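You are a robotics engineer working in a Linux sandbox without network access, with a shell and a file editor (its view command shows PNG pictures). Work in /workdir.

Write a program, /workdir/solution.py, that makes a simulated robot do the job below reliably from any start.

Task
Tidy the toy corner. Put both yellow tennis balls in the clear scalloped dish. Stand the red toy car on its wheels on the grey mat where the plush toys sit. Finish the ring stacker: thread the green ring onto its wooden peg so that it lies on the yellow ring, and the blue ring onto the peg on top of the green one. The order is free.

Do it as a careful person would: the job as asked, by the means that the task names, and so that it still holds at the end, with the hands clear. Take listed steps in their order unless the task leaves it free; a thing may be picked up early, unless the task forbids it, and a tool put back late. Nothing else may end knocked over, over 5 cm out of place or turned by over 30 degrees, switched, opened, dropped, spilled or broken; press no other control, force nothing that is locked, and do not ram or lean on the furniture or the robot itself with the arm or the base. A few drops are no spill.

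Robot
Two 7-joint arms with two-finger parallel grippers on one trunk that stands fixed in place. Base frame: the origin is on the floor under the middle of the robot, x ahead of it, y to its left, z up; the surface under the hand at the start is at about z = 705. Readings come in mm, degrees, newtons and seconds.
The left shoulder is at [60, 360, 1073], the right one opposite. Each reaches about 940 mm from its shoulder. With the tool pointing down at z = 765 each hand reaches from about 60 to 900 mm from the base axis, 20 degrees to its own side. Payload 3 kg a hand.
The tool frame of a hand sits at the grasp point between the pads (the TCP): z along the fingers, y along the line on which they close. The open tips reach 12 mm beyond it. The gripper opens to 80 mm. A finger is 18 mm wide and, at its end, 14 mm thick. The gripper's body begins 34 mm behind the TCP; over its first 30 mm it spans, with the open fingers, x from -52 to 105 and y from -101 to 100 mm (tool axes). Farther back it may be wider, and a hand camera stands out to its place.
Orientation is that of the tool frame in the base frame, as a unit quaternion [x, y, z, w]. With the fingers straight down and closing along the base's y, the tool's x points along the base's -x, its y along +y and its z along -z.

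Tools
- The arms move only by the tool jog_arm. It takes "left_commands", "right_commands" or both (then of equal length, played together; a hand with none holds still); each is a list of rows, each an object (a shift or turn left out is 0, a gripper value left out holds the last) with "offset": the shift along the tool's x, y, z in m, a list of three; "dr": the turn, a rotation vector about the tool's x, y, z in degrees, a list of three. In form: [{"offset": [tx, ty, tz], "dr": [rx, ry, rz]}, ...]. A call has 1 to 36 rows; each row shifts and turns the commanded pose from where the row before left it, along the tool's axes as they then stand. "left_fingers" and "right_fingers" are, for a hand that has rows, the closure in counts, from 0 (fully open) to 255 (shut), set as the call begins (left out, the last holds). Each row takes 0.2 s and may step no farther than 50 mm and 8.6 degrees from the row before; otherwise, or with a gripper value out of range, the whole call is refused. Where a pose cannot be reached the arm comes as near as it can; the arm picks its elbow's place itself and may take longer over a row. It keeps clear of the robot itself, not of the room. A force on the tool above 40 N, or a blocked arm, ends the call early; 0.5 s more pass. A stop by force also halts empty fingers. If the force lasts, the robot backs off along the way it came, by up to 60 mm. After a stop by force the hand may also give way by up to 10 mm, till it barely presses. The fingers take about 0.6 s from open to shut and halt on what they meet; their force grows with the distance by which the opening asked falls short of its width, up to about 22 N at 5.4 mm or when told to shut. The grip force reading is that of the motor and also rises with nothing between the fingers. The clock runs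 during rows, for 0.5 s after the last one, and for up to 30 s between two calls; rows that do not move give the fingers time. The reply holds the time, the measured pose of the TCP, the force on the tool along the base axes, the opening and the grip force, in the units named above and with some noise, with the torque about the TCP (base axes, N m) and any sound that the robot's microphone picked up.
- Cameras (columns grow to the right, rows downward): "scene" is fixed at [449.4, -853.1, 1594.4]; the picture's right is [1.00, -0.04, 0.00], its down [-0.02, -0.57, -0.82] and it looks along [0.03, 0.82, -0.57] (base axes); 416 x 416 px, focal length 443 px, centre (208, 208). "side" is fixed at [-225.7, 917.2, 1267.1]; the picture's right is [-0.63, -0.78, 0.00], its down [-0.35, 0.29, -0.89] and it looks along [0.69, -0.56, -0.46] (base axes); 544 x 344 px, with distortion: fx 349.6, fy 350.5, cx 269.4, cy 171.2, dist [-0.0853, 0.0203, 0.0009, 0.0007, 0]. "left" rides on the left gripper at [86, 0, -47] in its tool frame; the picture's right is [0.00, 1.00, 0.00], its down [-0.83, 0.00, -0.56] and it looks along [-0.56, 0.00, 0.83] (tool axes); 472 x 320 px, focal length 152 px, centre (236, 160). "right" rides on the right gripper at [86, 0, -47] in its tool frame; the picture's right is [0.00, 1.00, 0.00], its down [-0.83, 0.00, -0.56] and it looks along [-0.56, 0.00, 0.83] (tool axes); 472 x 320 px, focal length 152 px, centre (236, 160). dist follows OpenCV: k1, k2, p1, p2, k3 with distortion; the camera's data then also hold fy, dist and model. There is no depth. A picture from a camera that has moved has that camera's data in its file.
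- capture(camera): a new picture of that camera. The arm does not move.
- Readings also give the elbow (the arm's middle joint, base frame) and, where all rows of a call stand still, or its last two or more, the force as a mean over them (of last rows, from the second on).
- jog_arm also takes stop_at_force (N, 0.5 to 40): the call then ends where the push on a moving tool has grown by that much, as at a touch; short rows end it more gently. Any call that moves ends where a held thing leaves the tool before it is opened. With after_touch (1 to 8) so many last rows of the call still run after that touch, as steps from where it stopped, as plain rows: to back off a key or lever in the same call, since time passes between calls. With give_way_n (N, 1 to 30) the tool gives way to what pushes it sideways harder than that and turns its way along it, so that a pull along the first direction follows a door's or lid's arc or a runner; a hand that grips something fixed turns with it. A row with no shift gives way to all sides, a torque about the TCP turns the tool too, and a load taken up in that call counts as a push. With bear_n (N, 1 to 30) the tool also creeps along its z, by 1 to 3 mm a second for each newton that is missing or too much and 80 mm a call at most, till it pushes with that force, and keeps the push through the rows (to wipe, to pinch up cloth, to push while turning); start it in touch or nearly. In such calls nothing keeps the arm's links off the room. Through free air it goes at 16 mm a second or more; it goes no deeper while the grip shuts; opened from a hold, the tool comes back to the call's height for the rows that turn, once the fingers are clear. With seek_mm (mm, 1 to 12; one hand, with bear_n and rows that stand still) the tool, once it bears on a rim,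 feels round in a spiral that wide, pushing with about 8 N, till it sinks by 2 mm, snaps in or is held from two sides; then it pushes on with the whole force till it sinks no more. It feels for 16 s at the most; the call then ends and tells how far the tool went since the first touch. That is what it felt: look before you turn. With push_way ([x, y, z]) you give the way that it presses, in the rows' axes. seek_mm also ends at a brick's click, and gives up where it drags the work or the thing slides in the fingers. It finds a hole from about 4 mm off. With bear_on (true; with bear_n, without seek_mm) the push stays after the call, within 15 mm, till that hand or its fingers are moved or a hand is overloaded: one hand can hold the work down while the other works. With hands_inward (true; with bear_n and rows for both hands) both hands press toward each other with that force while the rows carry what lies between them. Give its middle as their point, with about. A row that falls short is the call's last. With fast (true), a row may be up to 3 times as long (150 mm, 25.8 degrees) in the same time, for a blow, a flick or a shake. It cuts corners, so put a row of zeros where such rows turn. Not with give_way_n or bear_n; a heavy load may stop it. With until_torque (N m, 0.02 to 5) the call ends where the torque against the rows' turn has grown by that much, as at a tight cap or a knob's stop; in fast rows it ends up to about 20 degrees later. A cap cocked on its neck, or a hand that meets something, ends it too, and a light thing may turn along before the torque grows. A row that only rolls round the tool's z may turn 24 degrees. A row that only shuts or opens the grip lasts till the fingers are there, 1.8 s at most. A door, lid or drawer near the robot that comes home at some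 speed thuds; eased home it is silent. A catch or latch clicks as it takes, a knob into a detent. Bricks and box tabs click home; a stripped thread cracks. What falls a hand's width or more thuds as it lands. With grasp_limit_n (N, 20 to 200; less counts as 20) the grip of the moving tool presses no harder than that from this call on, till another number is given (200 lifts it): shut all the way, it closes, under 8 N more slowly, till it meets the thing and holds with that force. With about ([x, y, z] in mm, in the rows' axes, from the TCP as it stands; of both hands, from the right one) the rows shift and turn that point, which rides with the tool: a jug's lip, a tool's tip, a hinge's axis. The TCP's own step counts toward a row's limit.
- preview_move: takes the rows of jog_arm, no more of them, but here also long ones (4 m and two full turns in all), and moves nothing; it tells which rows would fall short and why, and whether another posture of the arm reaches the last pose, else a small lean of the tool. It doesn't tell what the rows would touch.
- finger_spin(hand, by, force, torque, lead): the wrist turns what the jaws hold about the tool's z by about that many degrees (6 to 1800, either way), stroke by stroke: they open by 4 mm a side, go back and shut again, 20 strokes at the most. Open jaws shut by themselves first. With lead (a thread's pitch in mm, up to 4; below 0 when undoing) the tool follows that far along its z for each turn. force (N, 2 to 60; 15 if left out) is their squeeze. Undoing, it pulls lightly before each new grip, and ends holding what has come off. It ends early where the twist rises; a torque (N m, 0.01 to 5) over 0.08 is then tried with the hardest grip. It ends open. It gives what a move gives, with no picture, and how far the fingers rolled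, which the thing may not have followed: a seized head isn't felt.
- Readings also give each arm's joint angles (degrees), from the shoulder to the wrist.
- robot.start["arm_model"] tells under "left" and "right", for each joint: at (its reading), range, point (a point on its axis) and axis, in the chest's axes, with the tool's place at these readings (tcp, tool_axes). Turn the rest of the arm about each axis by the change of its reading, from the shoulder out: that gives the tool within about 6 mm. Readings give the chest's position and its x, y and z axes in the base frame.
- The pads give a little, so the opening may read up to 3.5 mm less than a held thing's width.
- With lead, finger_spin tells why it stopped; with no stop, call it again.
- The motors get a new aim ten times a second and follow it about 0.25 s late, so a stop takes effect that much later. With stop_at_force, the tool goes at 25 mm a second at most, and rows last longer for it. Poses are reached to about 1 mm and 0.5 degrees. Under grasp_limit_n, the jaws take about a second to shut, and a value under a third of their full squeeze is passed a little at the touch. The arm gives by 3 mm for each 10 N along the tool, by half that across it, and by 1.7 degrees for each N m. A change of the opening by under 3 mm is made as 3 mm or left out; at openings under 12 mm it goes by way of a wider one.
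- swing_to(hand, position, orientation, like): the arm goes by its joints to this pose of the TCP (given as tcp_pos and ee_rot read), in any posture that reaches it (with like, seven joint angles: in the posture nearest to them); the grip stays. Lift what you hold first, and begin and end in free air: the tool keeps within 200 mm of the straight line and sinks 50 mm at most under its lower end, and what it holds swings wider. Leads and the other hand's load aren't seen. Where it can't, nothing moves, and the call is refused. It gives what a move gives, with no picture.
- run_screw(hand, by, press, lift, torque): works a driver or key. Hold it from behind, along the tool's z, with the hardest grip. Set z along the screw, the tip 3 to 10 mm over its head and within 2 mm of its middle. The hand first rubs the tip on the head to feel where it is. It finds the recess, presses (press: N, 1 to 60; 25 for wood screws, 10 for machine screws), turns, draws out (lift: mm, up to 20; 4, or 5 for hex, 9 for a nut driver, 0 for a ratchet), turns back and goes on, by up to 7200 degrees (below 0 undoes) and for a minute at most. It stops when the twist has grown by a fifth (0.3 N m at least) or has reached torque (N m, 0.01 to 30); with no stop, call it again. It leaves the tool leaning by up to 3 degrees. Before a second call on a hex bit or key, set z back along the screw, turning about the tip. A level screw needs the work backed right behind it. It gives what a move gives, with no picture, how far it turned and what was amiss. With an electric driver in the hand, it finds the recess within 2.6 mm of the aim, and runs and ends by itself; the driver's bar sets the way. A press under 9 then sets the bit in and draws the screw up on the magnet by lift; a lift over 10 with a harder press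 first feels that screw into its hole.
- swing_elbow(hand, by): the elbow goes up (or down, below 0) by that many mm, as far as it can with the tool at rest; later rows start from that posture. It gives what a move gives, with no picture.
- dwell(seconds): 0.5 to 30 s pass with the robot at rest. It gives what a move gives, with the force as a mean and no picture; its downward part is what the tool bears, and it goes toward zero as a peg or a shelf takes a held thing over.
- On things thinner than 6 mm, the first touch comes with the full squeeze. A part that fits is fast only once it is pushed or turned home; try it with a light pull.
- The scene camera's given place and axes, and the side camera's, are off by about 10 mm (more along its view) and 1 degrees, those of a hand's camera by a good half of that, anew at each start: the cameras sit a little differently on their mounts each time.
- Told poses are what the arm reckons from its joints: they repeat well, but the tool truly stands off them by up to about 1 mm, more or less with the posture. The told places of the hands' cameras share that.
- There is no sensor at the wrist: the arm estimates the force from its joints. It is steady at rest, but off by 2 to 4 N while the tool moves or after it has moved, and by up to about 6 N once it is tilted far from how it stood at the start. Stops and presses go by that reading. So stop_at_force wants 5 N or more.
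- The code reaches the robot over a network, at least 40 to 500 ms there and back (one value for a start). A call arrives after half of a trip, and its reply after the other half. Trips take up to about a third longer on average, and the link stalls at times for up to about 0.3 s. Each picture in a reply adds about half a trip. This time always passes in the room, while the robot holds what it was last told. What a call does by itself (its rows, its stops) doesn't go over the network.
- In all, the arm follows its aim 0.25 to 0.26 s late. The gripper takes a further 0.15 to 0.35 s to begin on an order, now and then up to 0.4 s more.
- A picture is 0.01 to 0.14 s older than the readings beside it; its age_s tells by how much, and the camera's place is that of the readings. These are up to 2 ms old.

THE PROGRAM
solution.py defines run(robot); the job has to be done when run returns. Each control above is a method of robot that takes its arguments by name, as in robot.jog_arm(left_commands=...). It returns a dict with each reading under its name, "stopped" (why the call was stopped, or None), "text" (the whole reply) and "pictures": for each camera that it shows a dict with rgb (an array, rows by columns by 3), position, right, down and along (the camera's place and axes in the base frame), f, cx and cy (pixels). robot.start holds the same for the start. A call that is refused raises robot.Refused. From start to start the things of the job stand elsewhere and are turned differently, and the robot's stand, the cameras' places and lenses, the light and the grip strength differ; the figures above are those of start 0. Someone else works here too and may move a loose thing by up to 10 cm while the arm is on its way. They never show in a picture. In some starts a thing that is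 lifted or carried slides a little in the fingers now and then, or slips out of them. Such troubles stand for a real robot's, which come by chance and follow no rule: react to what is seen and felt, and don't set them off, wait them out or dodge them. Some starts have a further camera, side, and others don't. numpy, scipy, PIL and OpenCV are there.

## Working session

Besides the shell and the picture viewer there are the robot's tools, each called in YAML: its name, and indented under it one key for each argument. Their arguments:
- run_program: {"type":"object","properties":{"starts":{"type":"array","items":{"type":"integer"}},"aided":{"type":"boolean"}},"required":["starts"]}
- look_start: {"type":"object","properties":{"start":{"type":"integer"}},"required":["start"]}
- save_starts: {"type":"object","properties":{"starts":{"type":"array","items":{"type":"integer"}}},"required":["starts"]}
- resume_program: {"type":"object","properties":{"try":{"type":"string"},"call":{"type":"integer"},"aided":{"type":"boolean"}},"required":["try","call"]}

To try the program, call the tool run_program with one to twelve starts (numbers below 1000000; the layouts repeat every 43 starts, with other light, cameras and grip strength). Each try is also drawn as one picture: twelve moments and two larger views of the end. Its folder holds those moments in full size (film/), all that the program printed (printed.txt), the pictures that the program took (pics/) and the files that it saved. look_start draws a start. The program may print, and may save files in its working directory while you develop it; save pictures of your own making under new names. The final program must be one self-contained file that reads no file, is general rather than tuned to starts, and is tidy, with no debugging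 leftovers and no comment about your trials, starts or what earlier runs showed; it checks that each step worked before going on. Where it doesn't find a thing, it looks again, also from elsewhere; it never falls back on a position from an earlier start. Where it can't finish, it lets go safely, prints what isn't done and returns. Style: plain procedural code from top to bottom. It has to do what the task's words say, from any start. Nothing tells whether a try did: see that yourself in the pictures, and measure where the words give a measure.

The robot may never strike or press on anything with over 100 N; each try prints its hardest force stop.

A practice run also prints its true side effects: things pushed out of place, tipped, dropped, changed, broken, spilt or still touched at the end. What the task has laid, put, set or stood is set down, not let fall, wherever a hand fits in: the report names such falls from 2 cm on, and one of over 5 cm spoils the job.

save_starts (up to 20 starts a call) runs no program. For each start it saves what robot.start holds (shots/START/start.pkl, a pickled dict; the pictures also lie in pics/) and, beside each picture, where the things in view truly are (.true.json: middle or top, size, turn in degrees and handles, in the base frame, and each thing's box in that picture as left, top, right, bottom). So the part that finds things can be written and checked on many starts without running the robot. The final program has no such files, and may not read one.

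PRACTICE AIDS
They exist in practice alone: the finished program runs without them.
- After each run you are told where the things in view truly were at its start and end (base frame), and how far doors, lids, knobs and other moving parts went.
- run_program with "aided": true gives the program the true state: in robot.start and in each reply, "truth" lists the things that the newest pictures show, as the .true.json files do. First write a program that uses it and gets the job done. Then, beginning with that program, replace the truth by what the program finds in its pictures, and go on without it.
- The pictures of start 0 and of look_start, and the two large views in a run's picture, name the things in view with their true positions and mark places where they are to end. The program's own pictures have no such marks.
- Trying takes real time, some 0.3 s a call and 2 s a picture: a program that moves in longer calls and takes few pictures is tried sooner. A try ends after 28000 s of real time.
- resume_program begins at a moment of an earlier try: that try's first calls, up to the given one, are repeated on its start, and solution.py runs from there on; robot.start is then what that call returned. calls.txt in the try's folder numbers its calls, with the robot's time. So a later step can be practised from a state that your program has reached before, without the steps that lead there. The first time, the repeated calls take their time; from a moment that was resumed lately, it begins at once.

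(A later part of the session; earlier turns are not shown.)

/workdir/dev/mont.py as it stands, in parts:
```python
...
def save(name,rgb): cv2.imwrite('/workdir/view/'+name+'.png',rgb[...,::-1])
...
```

View /tmp/end046_0.png

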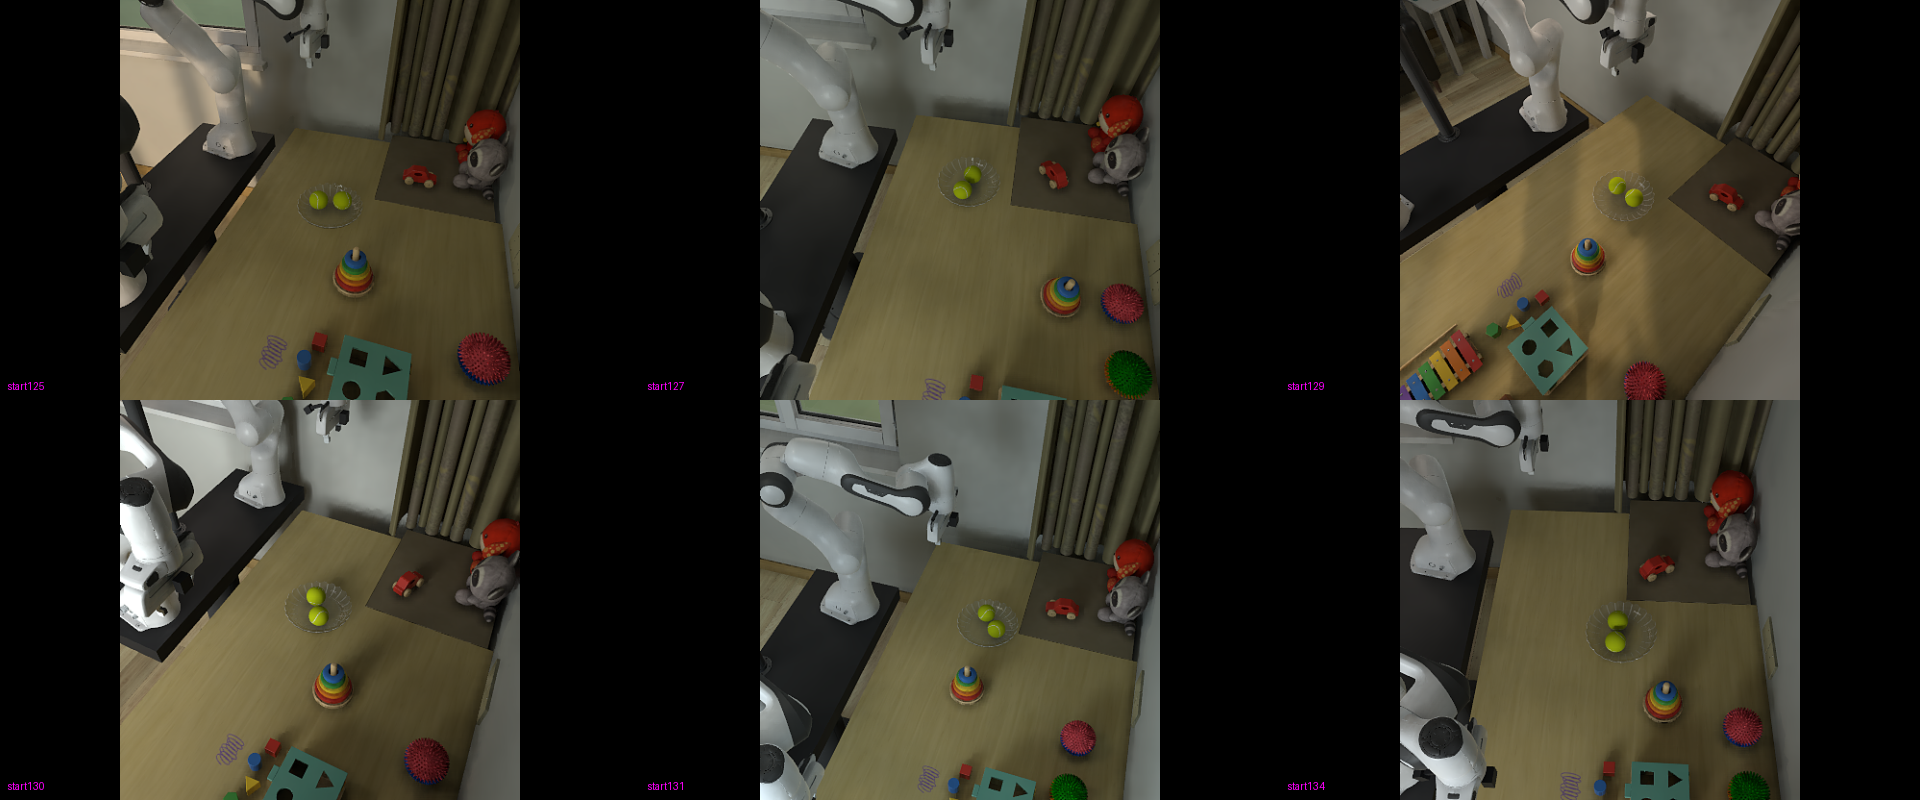

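View /tmp/end046_1.png

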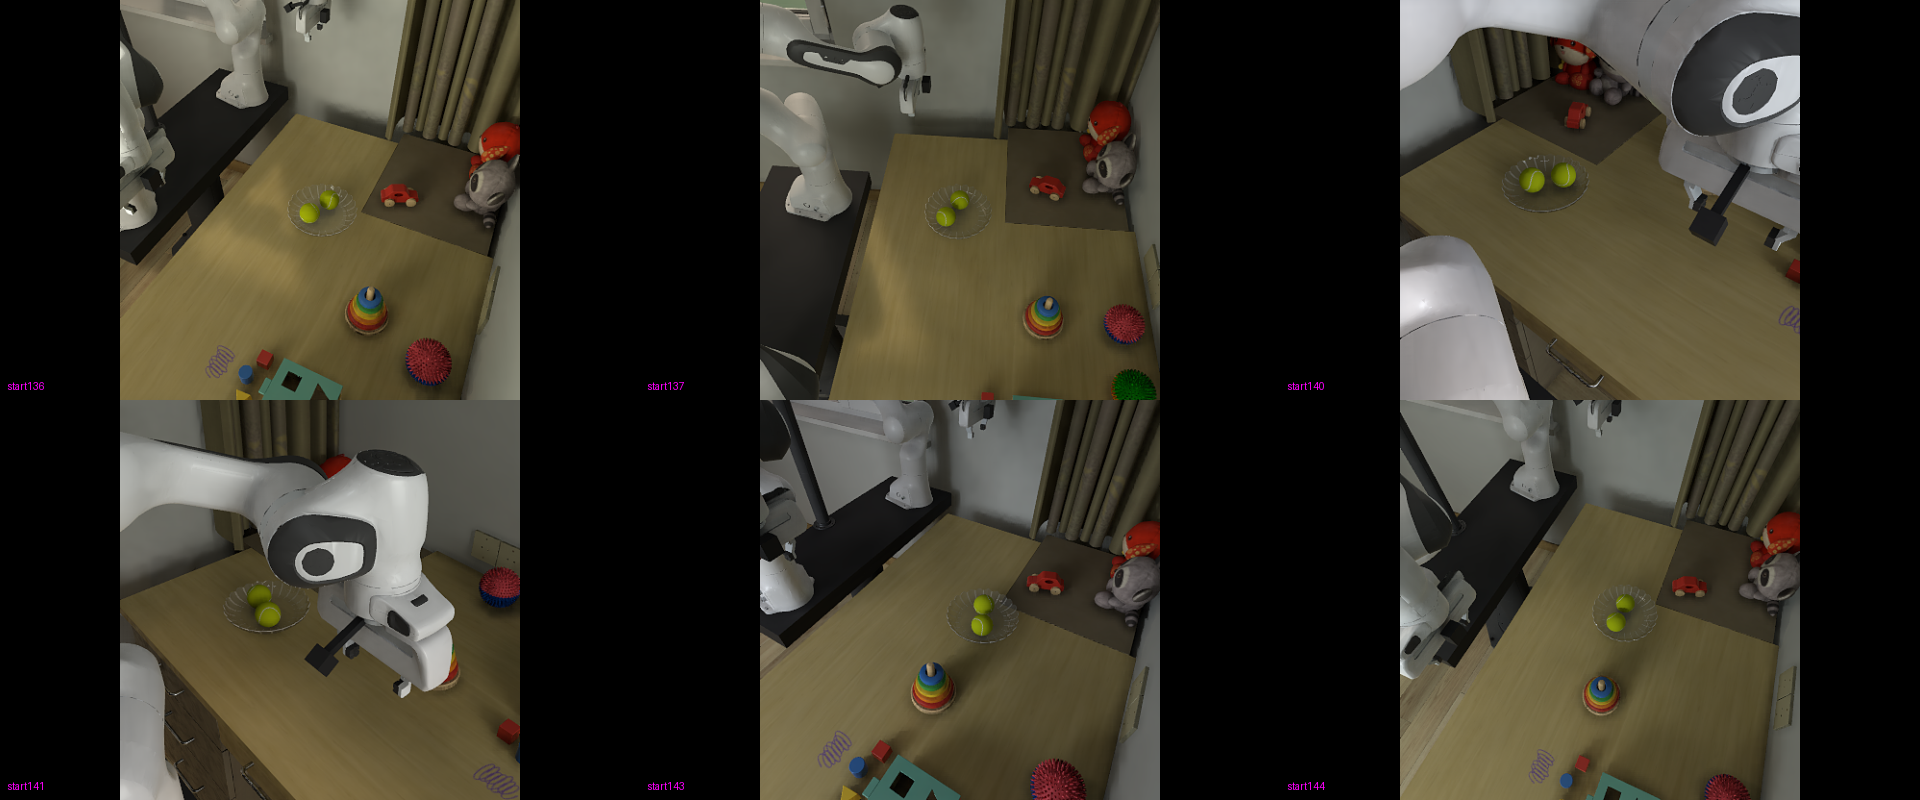

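```bash
cd /workdir; python3 - <<'E'
from PIL import Image, ImageDraw
import glob
def sheet(items,name,cols=4):
    rows=(len(items)+cols-1)//cols
    W=Image.new('RGB',(472*cols,320*rows))
    for i,f in enumerate(items):
        im=Image.open(f).convert('RGB').resize((472,320)); ImageDraw.Draw(im).text((4,4),f.split('/')[1][4:]+' '+f.split('/')[-1],fill=(255,0,255))
        W.paste(im,(472*(i%cols),320*(i//cols)))
    W.save(name)
p=lambda s,n:f'runs/046_start{s}/pics/{n}.png'
last=lambda s,n:[f for f in sorted(glob.glob(f'runs/046_start{s}/pics/*.png')) if 'scene' not in f][-n:]
sheet(last(140,4)+last(141,4),'/tmp/hidden046.png')
sheet([p(127,'063_right'),p(127,'065_right'),p(127,'070_right'),p(127,'073_right'),
       p(129,'046_left'),p(129,'054_right'),p(129,'058_right'),p(129,'069_right'),
       p(136,'058_right'),p(136,'065_right'),p(136,'070_right'),p(136,'075_right'),
       p(141,'095_left'),p(141,'099_left'),p(141,'104_left'),p(141,'109_left')],'/tmp/slips046.png')
E
for s in 127 129 136 141; do echo "== $s"; grep -n -E "capture|dwell" runs/046_start$s/calls.txt | awk '{print $1, $NF}' | cut -d: -f2 | tr '\n' ';'; echo; done
```

```text
== 127
4 capture;6 capture;9 capture;14 capture;16 capture;19 capture;23 capture;26 capture;30 capture;34 capture;39 capture;42 capture;46 capture;48 capture;50 capture;54 capture;56 capture;59 capture;63 capture;65 dwell;68 dwell;69 capture;71 capture;74 capture;78 capture;80 capture;84 capture;88 capture;91 capture;95 capture;97 capture;102 capture;104 capture;107 capture;111 capture;113 capture;118 capture;122 capture;125 capture;130 capture;
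== 129
4 capture;7 capture;10 capture;15 capture;17 capture;20 capture;23 capture;26 capture;30 capture;32 capture;36 capture;42 capture;45 capture;49 dwell;52 dwell;53 capture;56 capture;59 capture;63 dwell;66 dwell;67 capture;69 capture;72 capture;76 capture;78 capture;82 capture;85 capture;88 capture;92 capture;94 capture;98 capture;102 capture;105 capture;109 capture;111 capture;116 capture;118 capture;121 capture;125 capture;127 capture;132 capture;135 capture;138 capture;141 capture;
== 136
5 capture;7 capture;9 capture;15 capture;18 capture;21 capture;26 capture;30 capture;36 capture;40 capture;43 capture;47 capture;49 capture;53 capture;57 capture;60 capture;64 capture;66 dwell;69 dwell;70 capture;72 capture;75 capture;79 capture;81 capture;85 capture;88 capture;91 capture;95 capture;97 capture;99 capture;103 capture;108 capture;111 capture;115 capture;117 capture;122 capture;125 capture;128 capture;132 capture;134 capture;138 capture;142 capture;148 capture;
== 141
4 capture;6 capture;8 capture;13 capture;15 capture;18 capture;22 capture;25 capture;29 capture;33 capture;38 capture;41 capture;45 capture;47 capture;49 capture;53 capture;55 capture;58 capture;62 capture;64 capture;69 capture;74 capture;77 capture;81 capture;86 capture;90 capture;93 capture;97 capture;99 dwell;102 dwell;103 capture;107 capture;112 capture;
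```

View /tmp/hidden046.png

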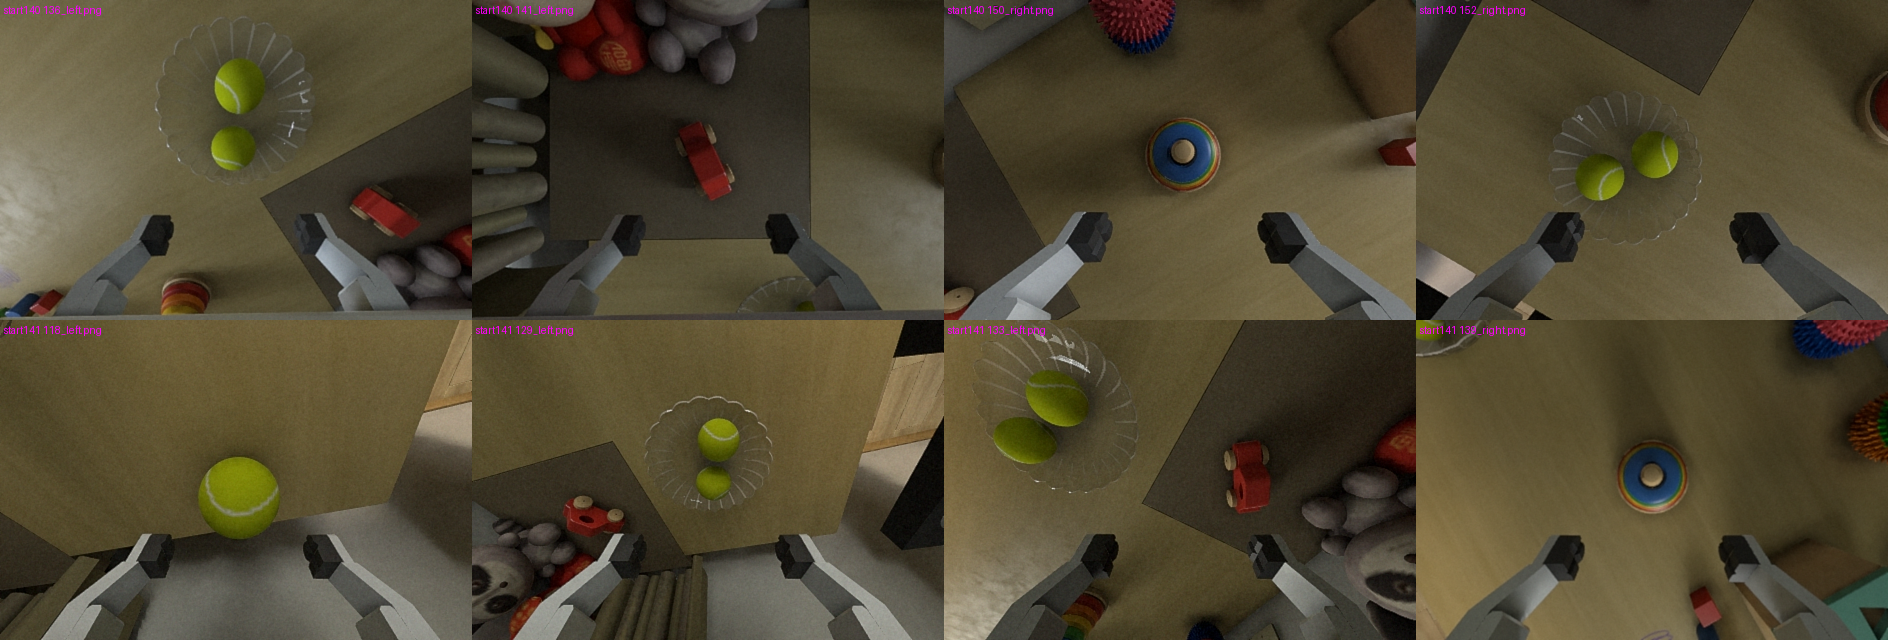

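View /tmp/slips046.png

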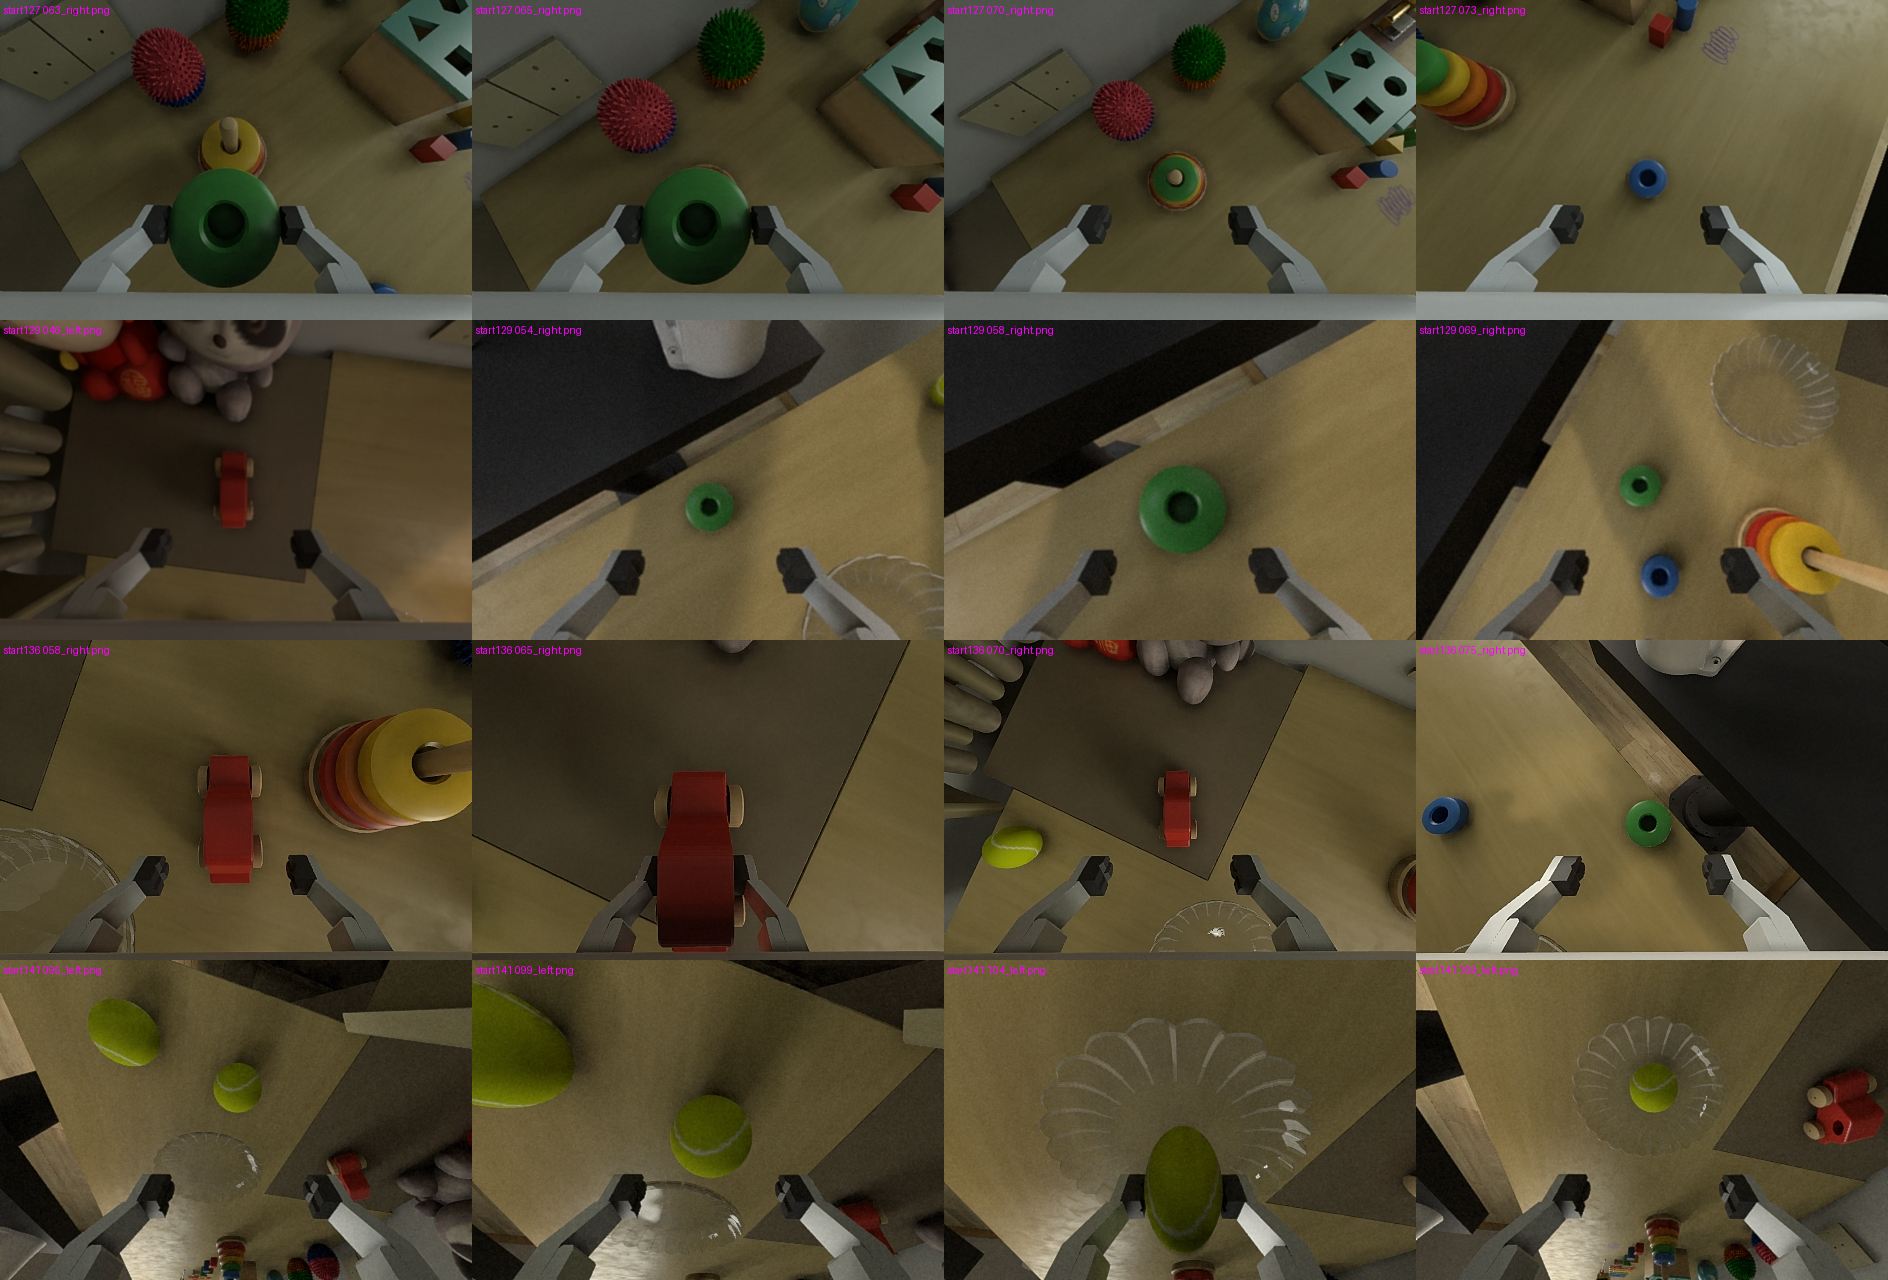

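```bash
cd /workdir; python3 - <<'E'
from PIL import Image, ImageDraw
import glob
items=[]
for s in (127,129,136,141):
    d=f'runs/046_start{s}'
    calls=[l.split() for l in open(d+'/calls.txt') if l.strip() and l.split()[0].isdigit()]
    pics=[f for f in sorted(glob.glob(d+'/pics/*.png')) if not f.split('/')[-1].startswith('000')]
    caps=[int(c[0]) for c in calls if c[-1]=='capture']
    print(s,len(caps),len(pics))
    dw=[int(c[0]) for c in calls if c[-1]=='dwell'][::2]
    for k in dw:
        hand=[(c,p) for c,p in zip(caps,pics) if 'scene' not in p]
        before=[x for x in hand if x[0]<k][-2:]; after=[x for x in hand if x[0]>k][:2]
        items+=[(s,k,c,p) for c,p in before+after]
W=Image.new('RGB',(472*4,320*(len(items)//4)))
for i,(s,k,c,f) in enumerate(items):
    im=Image.open(f).convert('RGB').resize((472,320)); ImageDraw.Draw(im).text((4,4),f'{s} slip at call {k}; call {c}',fill=(255,0,255))
    W.paste(im,(472*(i%4),320*(i//4)))
W.save('/tmp/slips046b.png')
E
```

```text
127 38 38
129 40 40
136 41 41
141 31 31
```

View /tmp/slips046b.png

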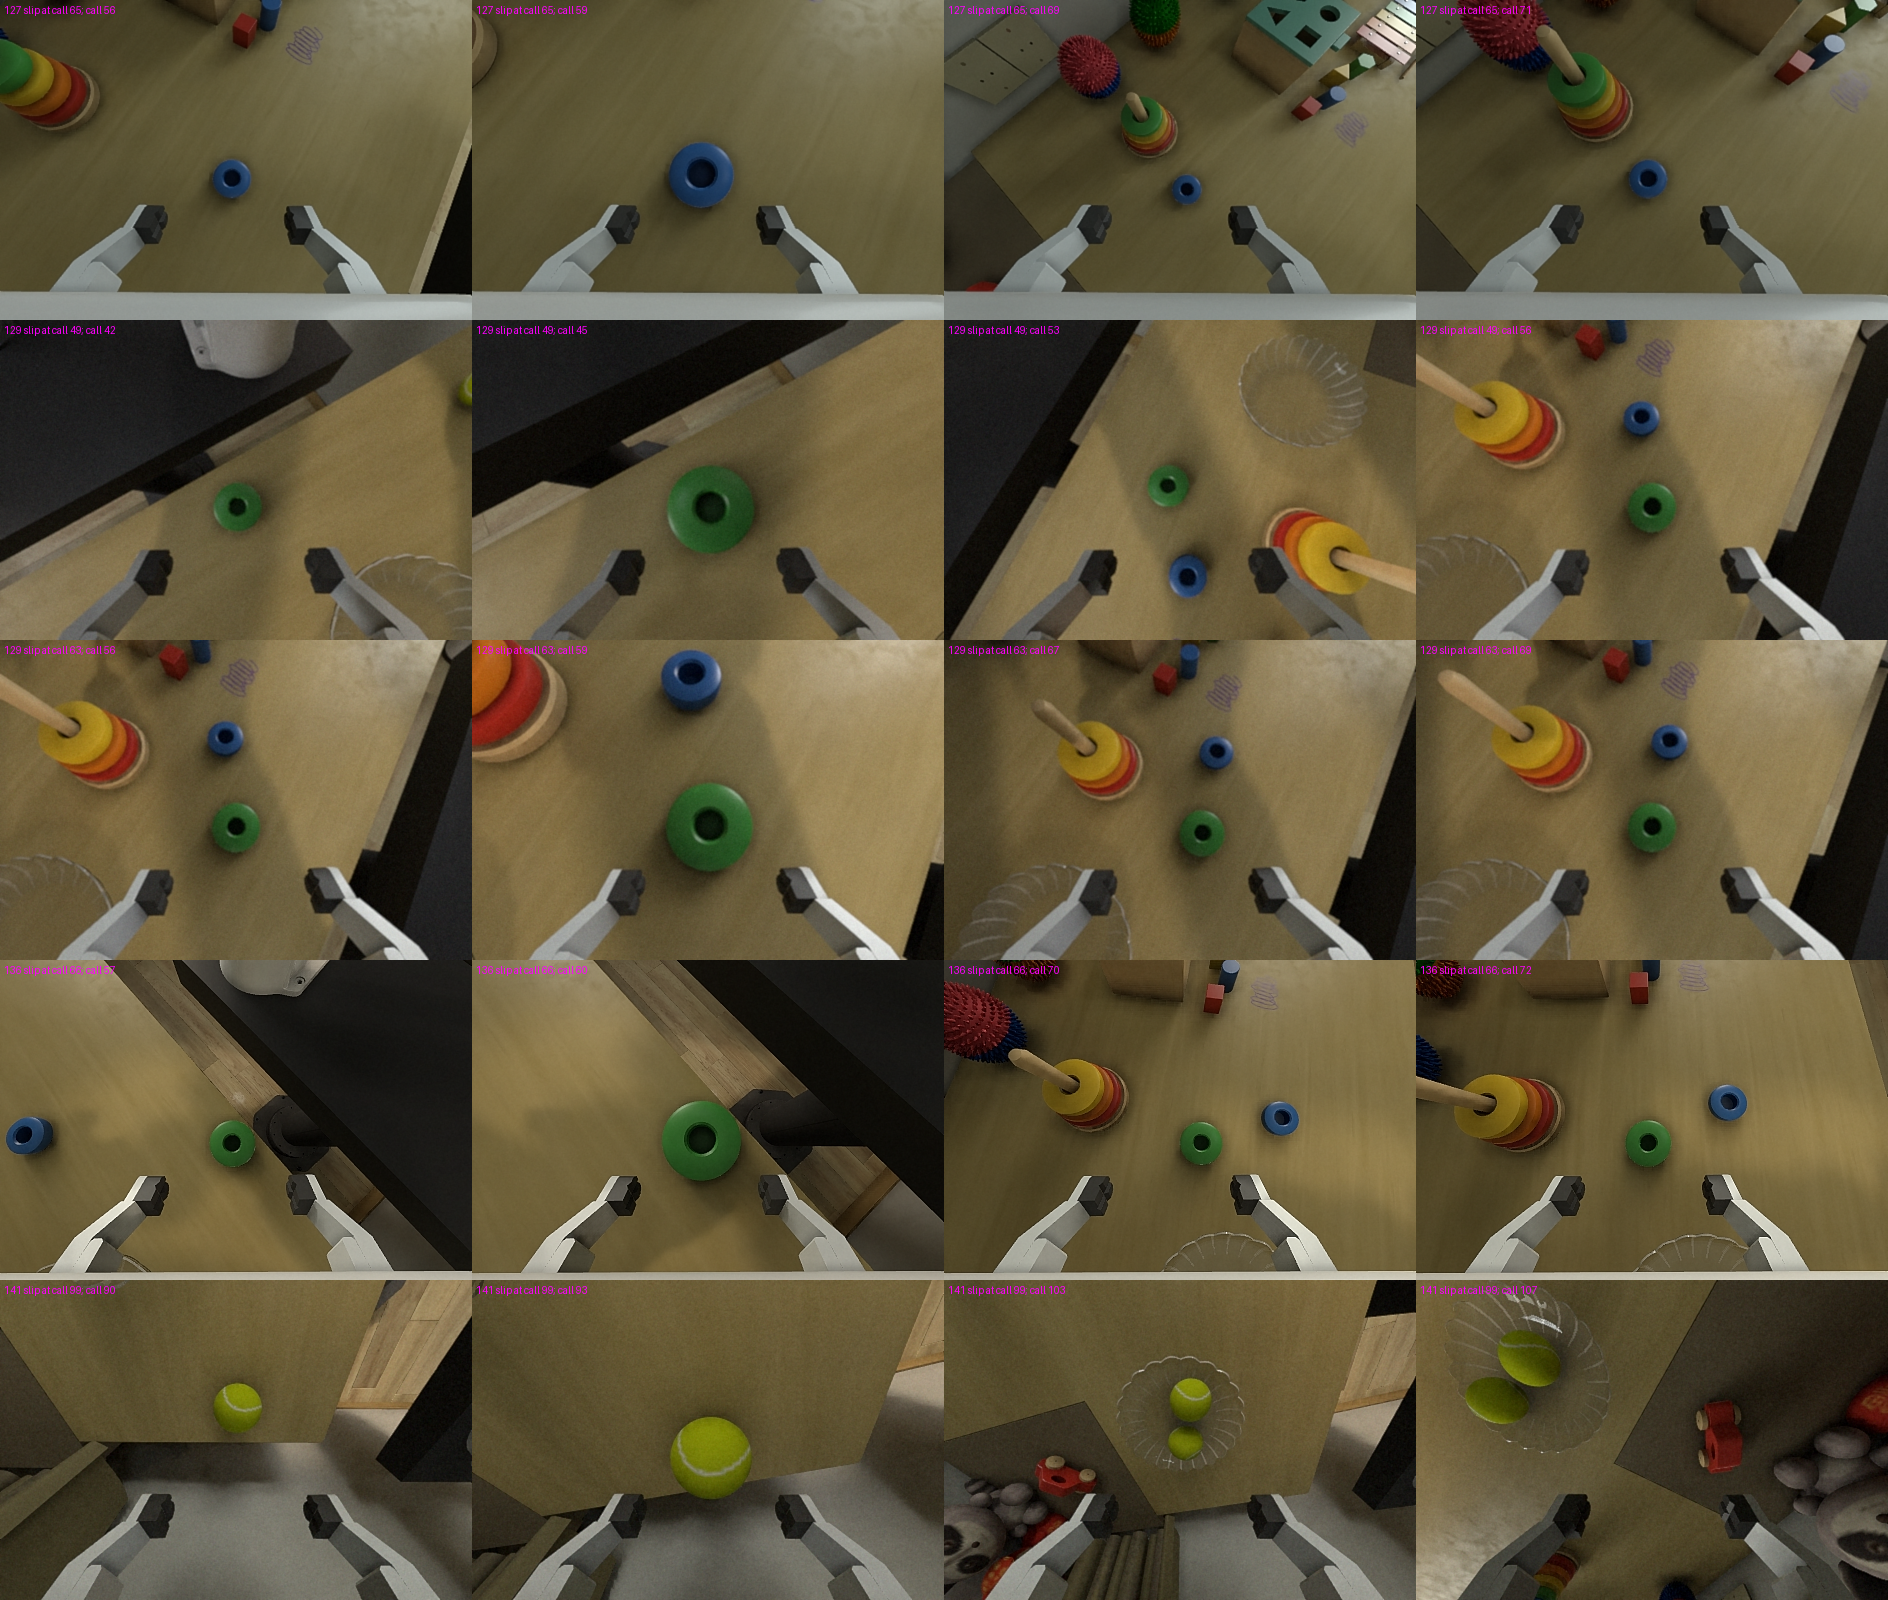

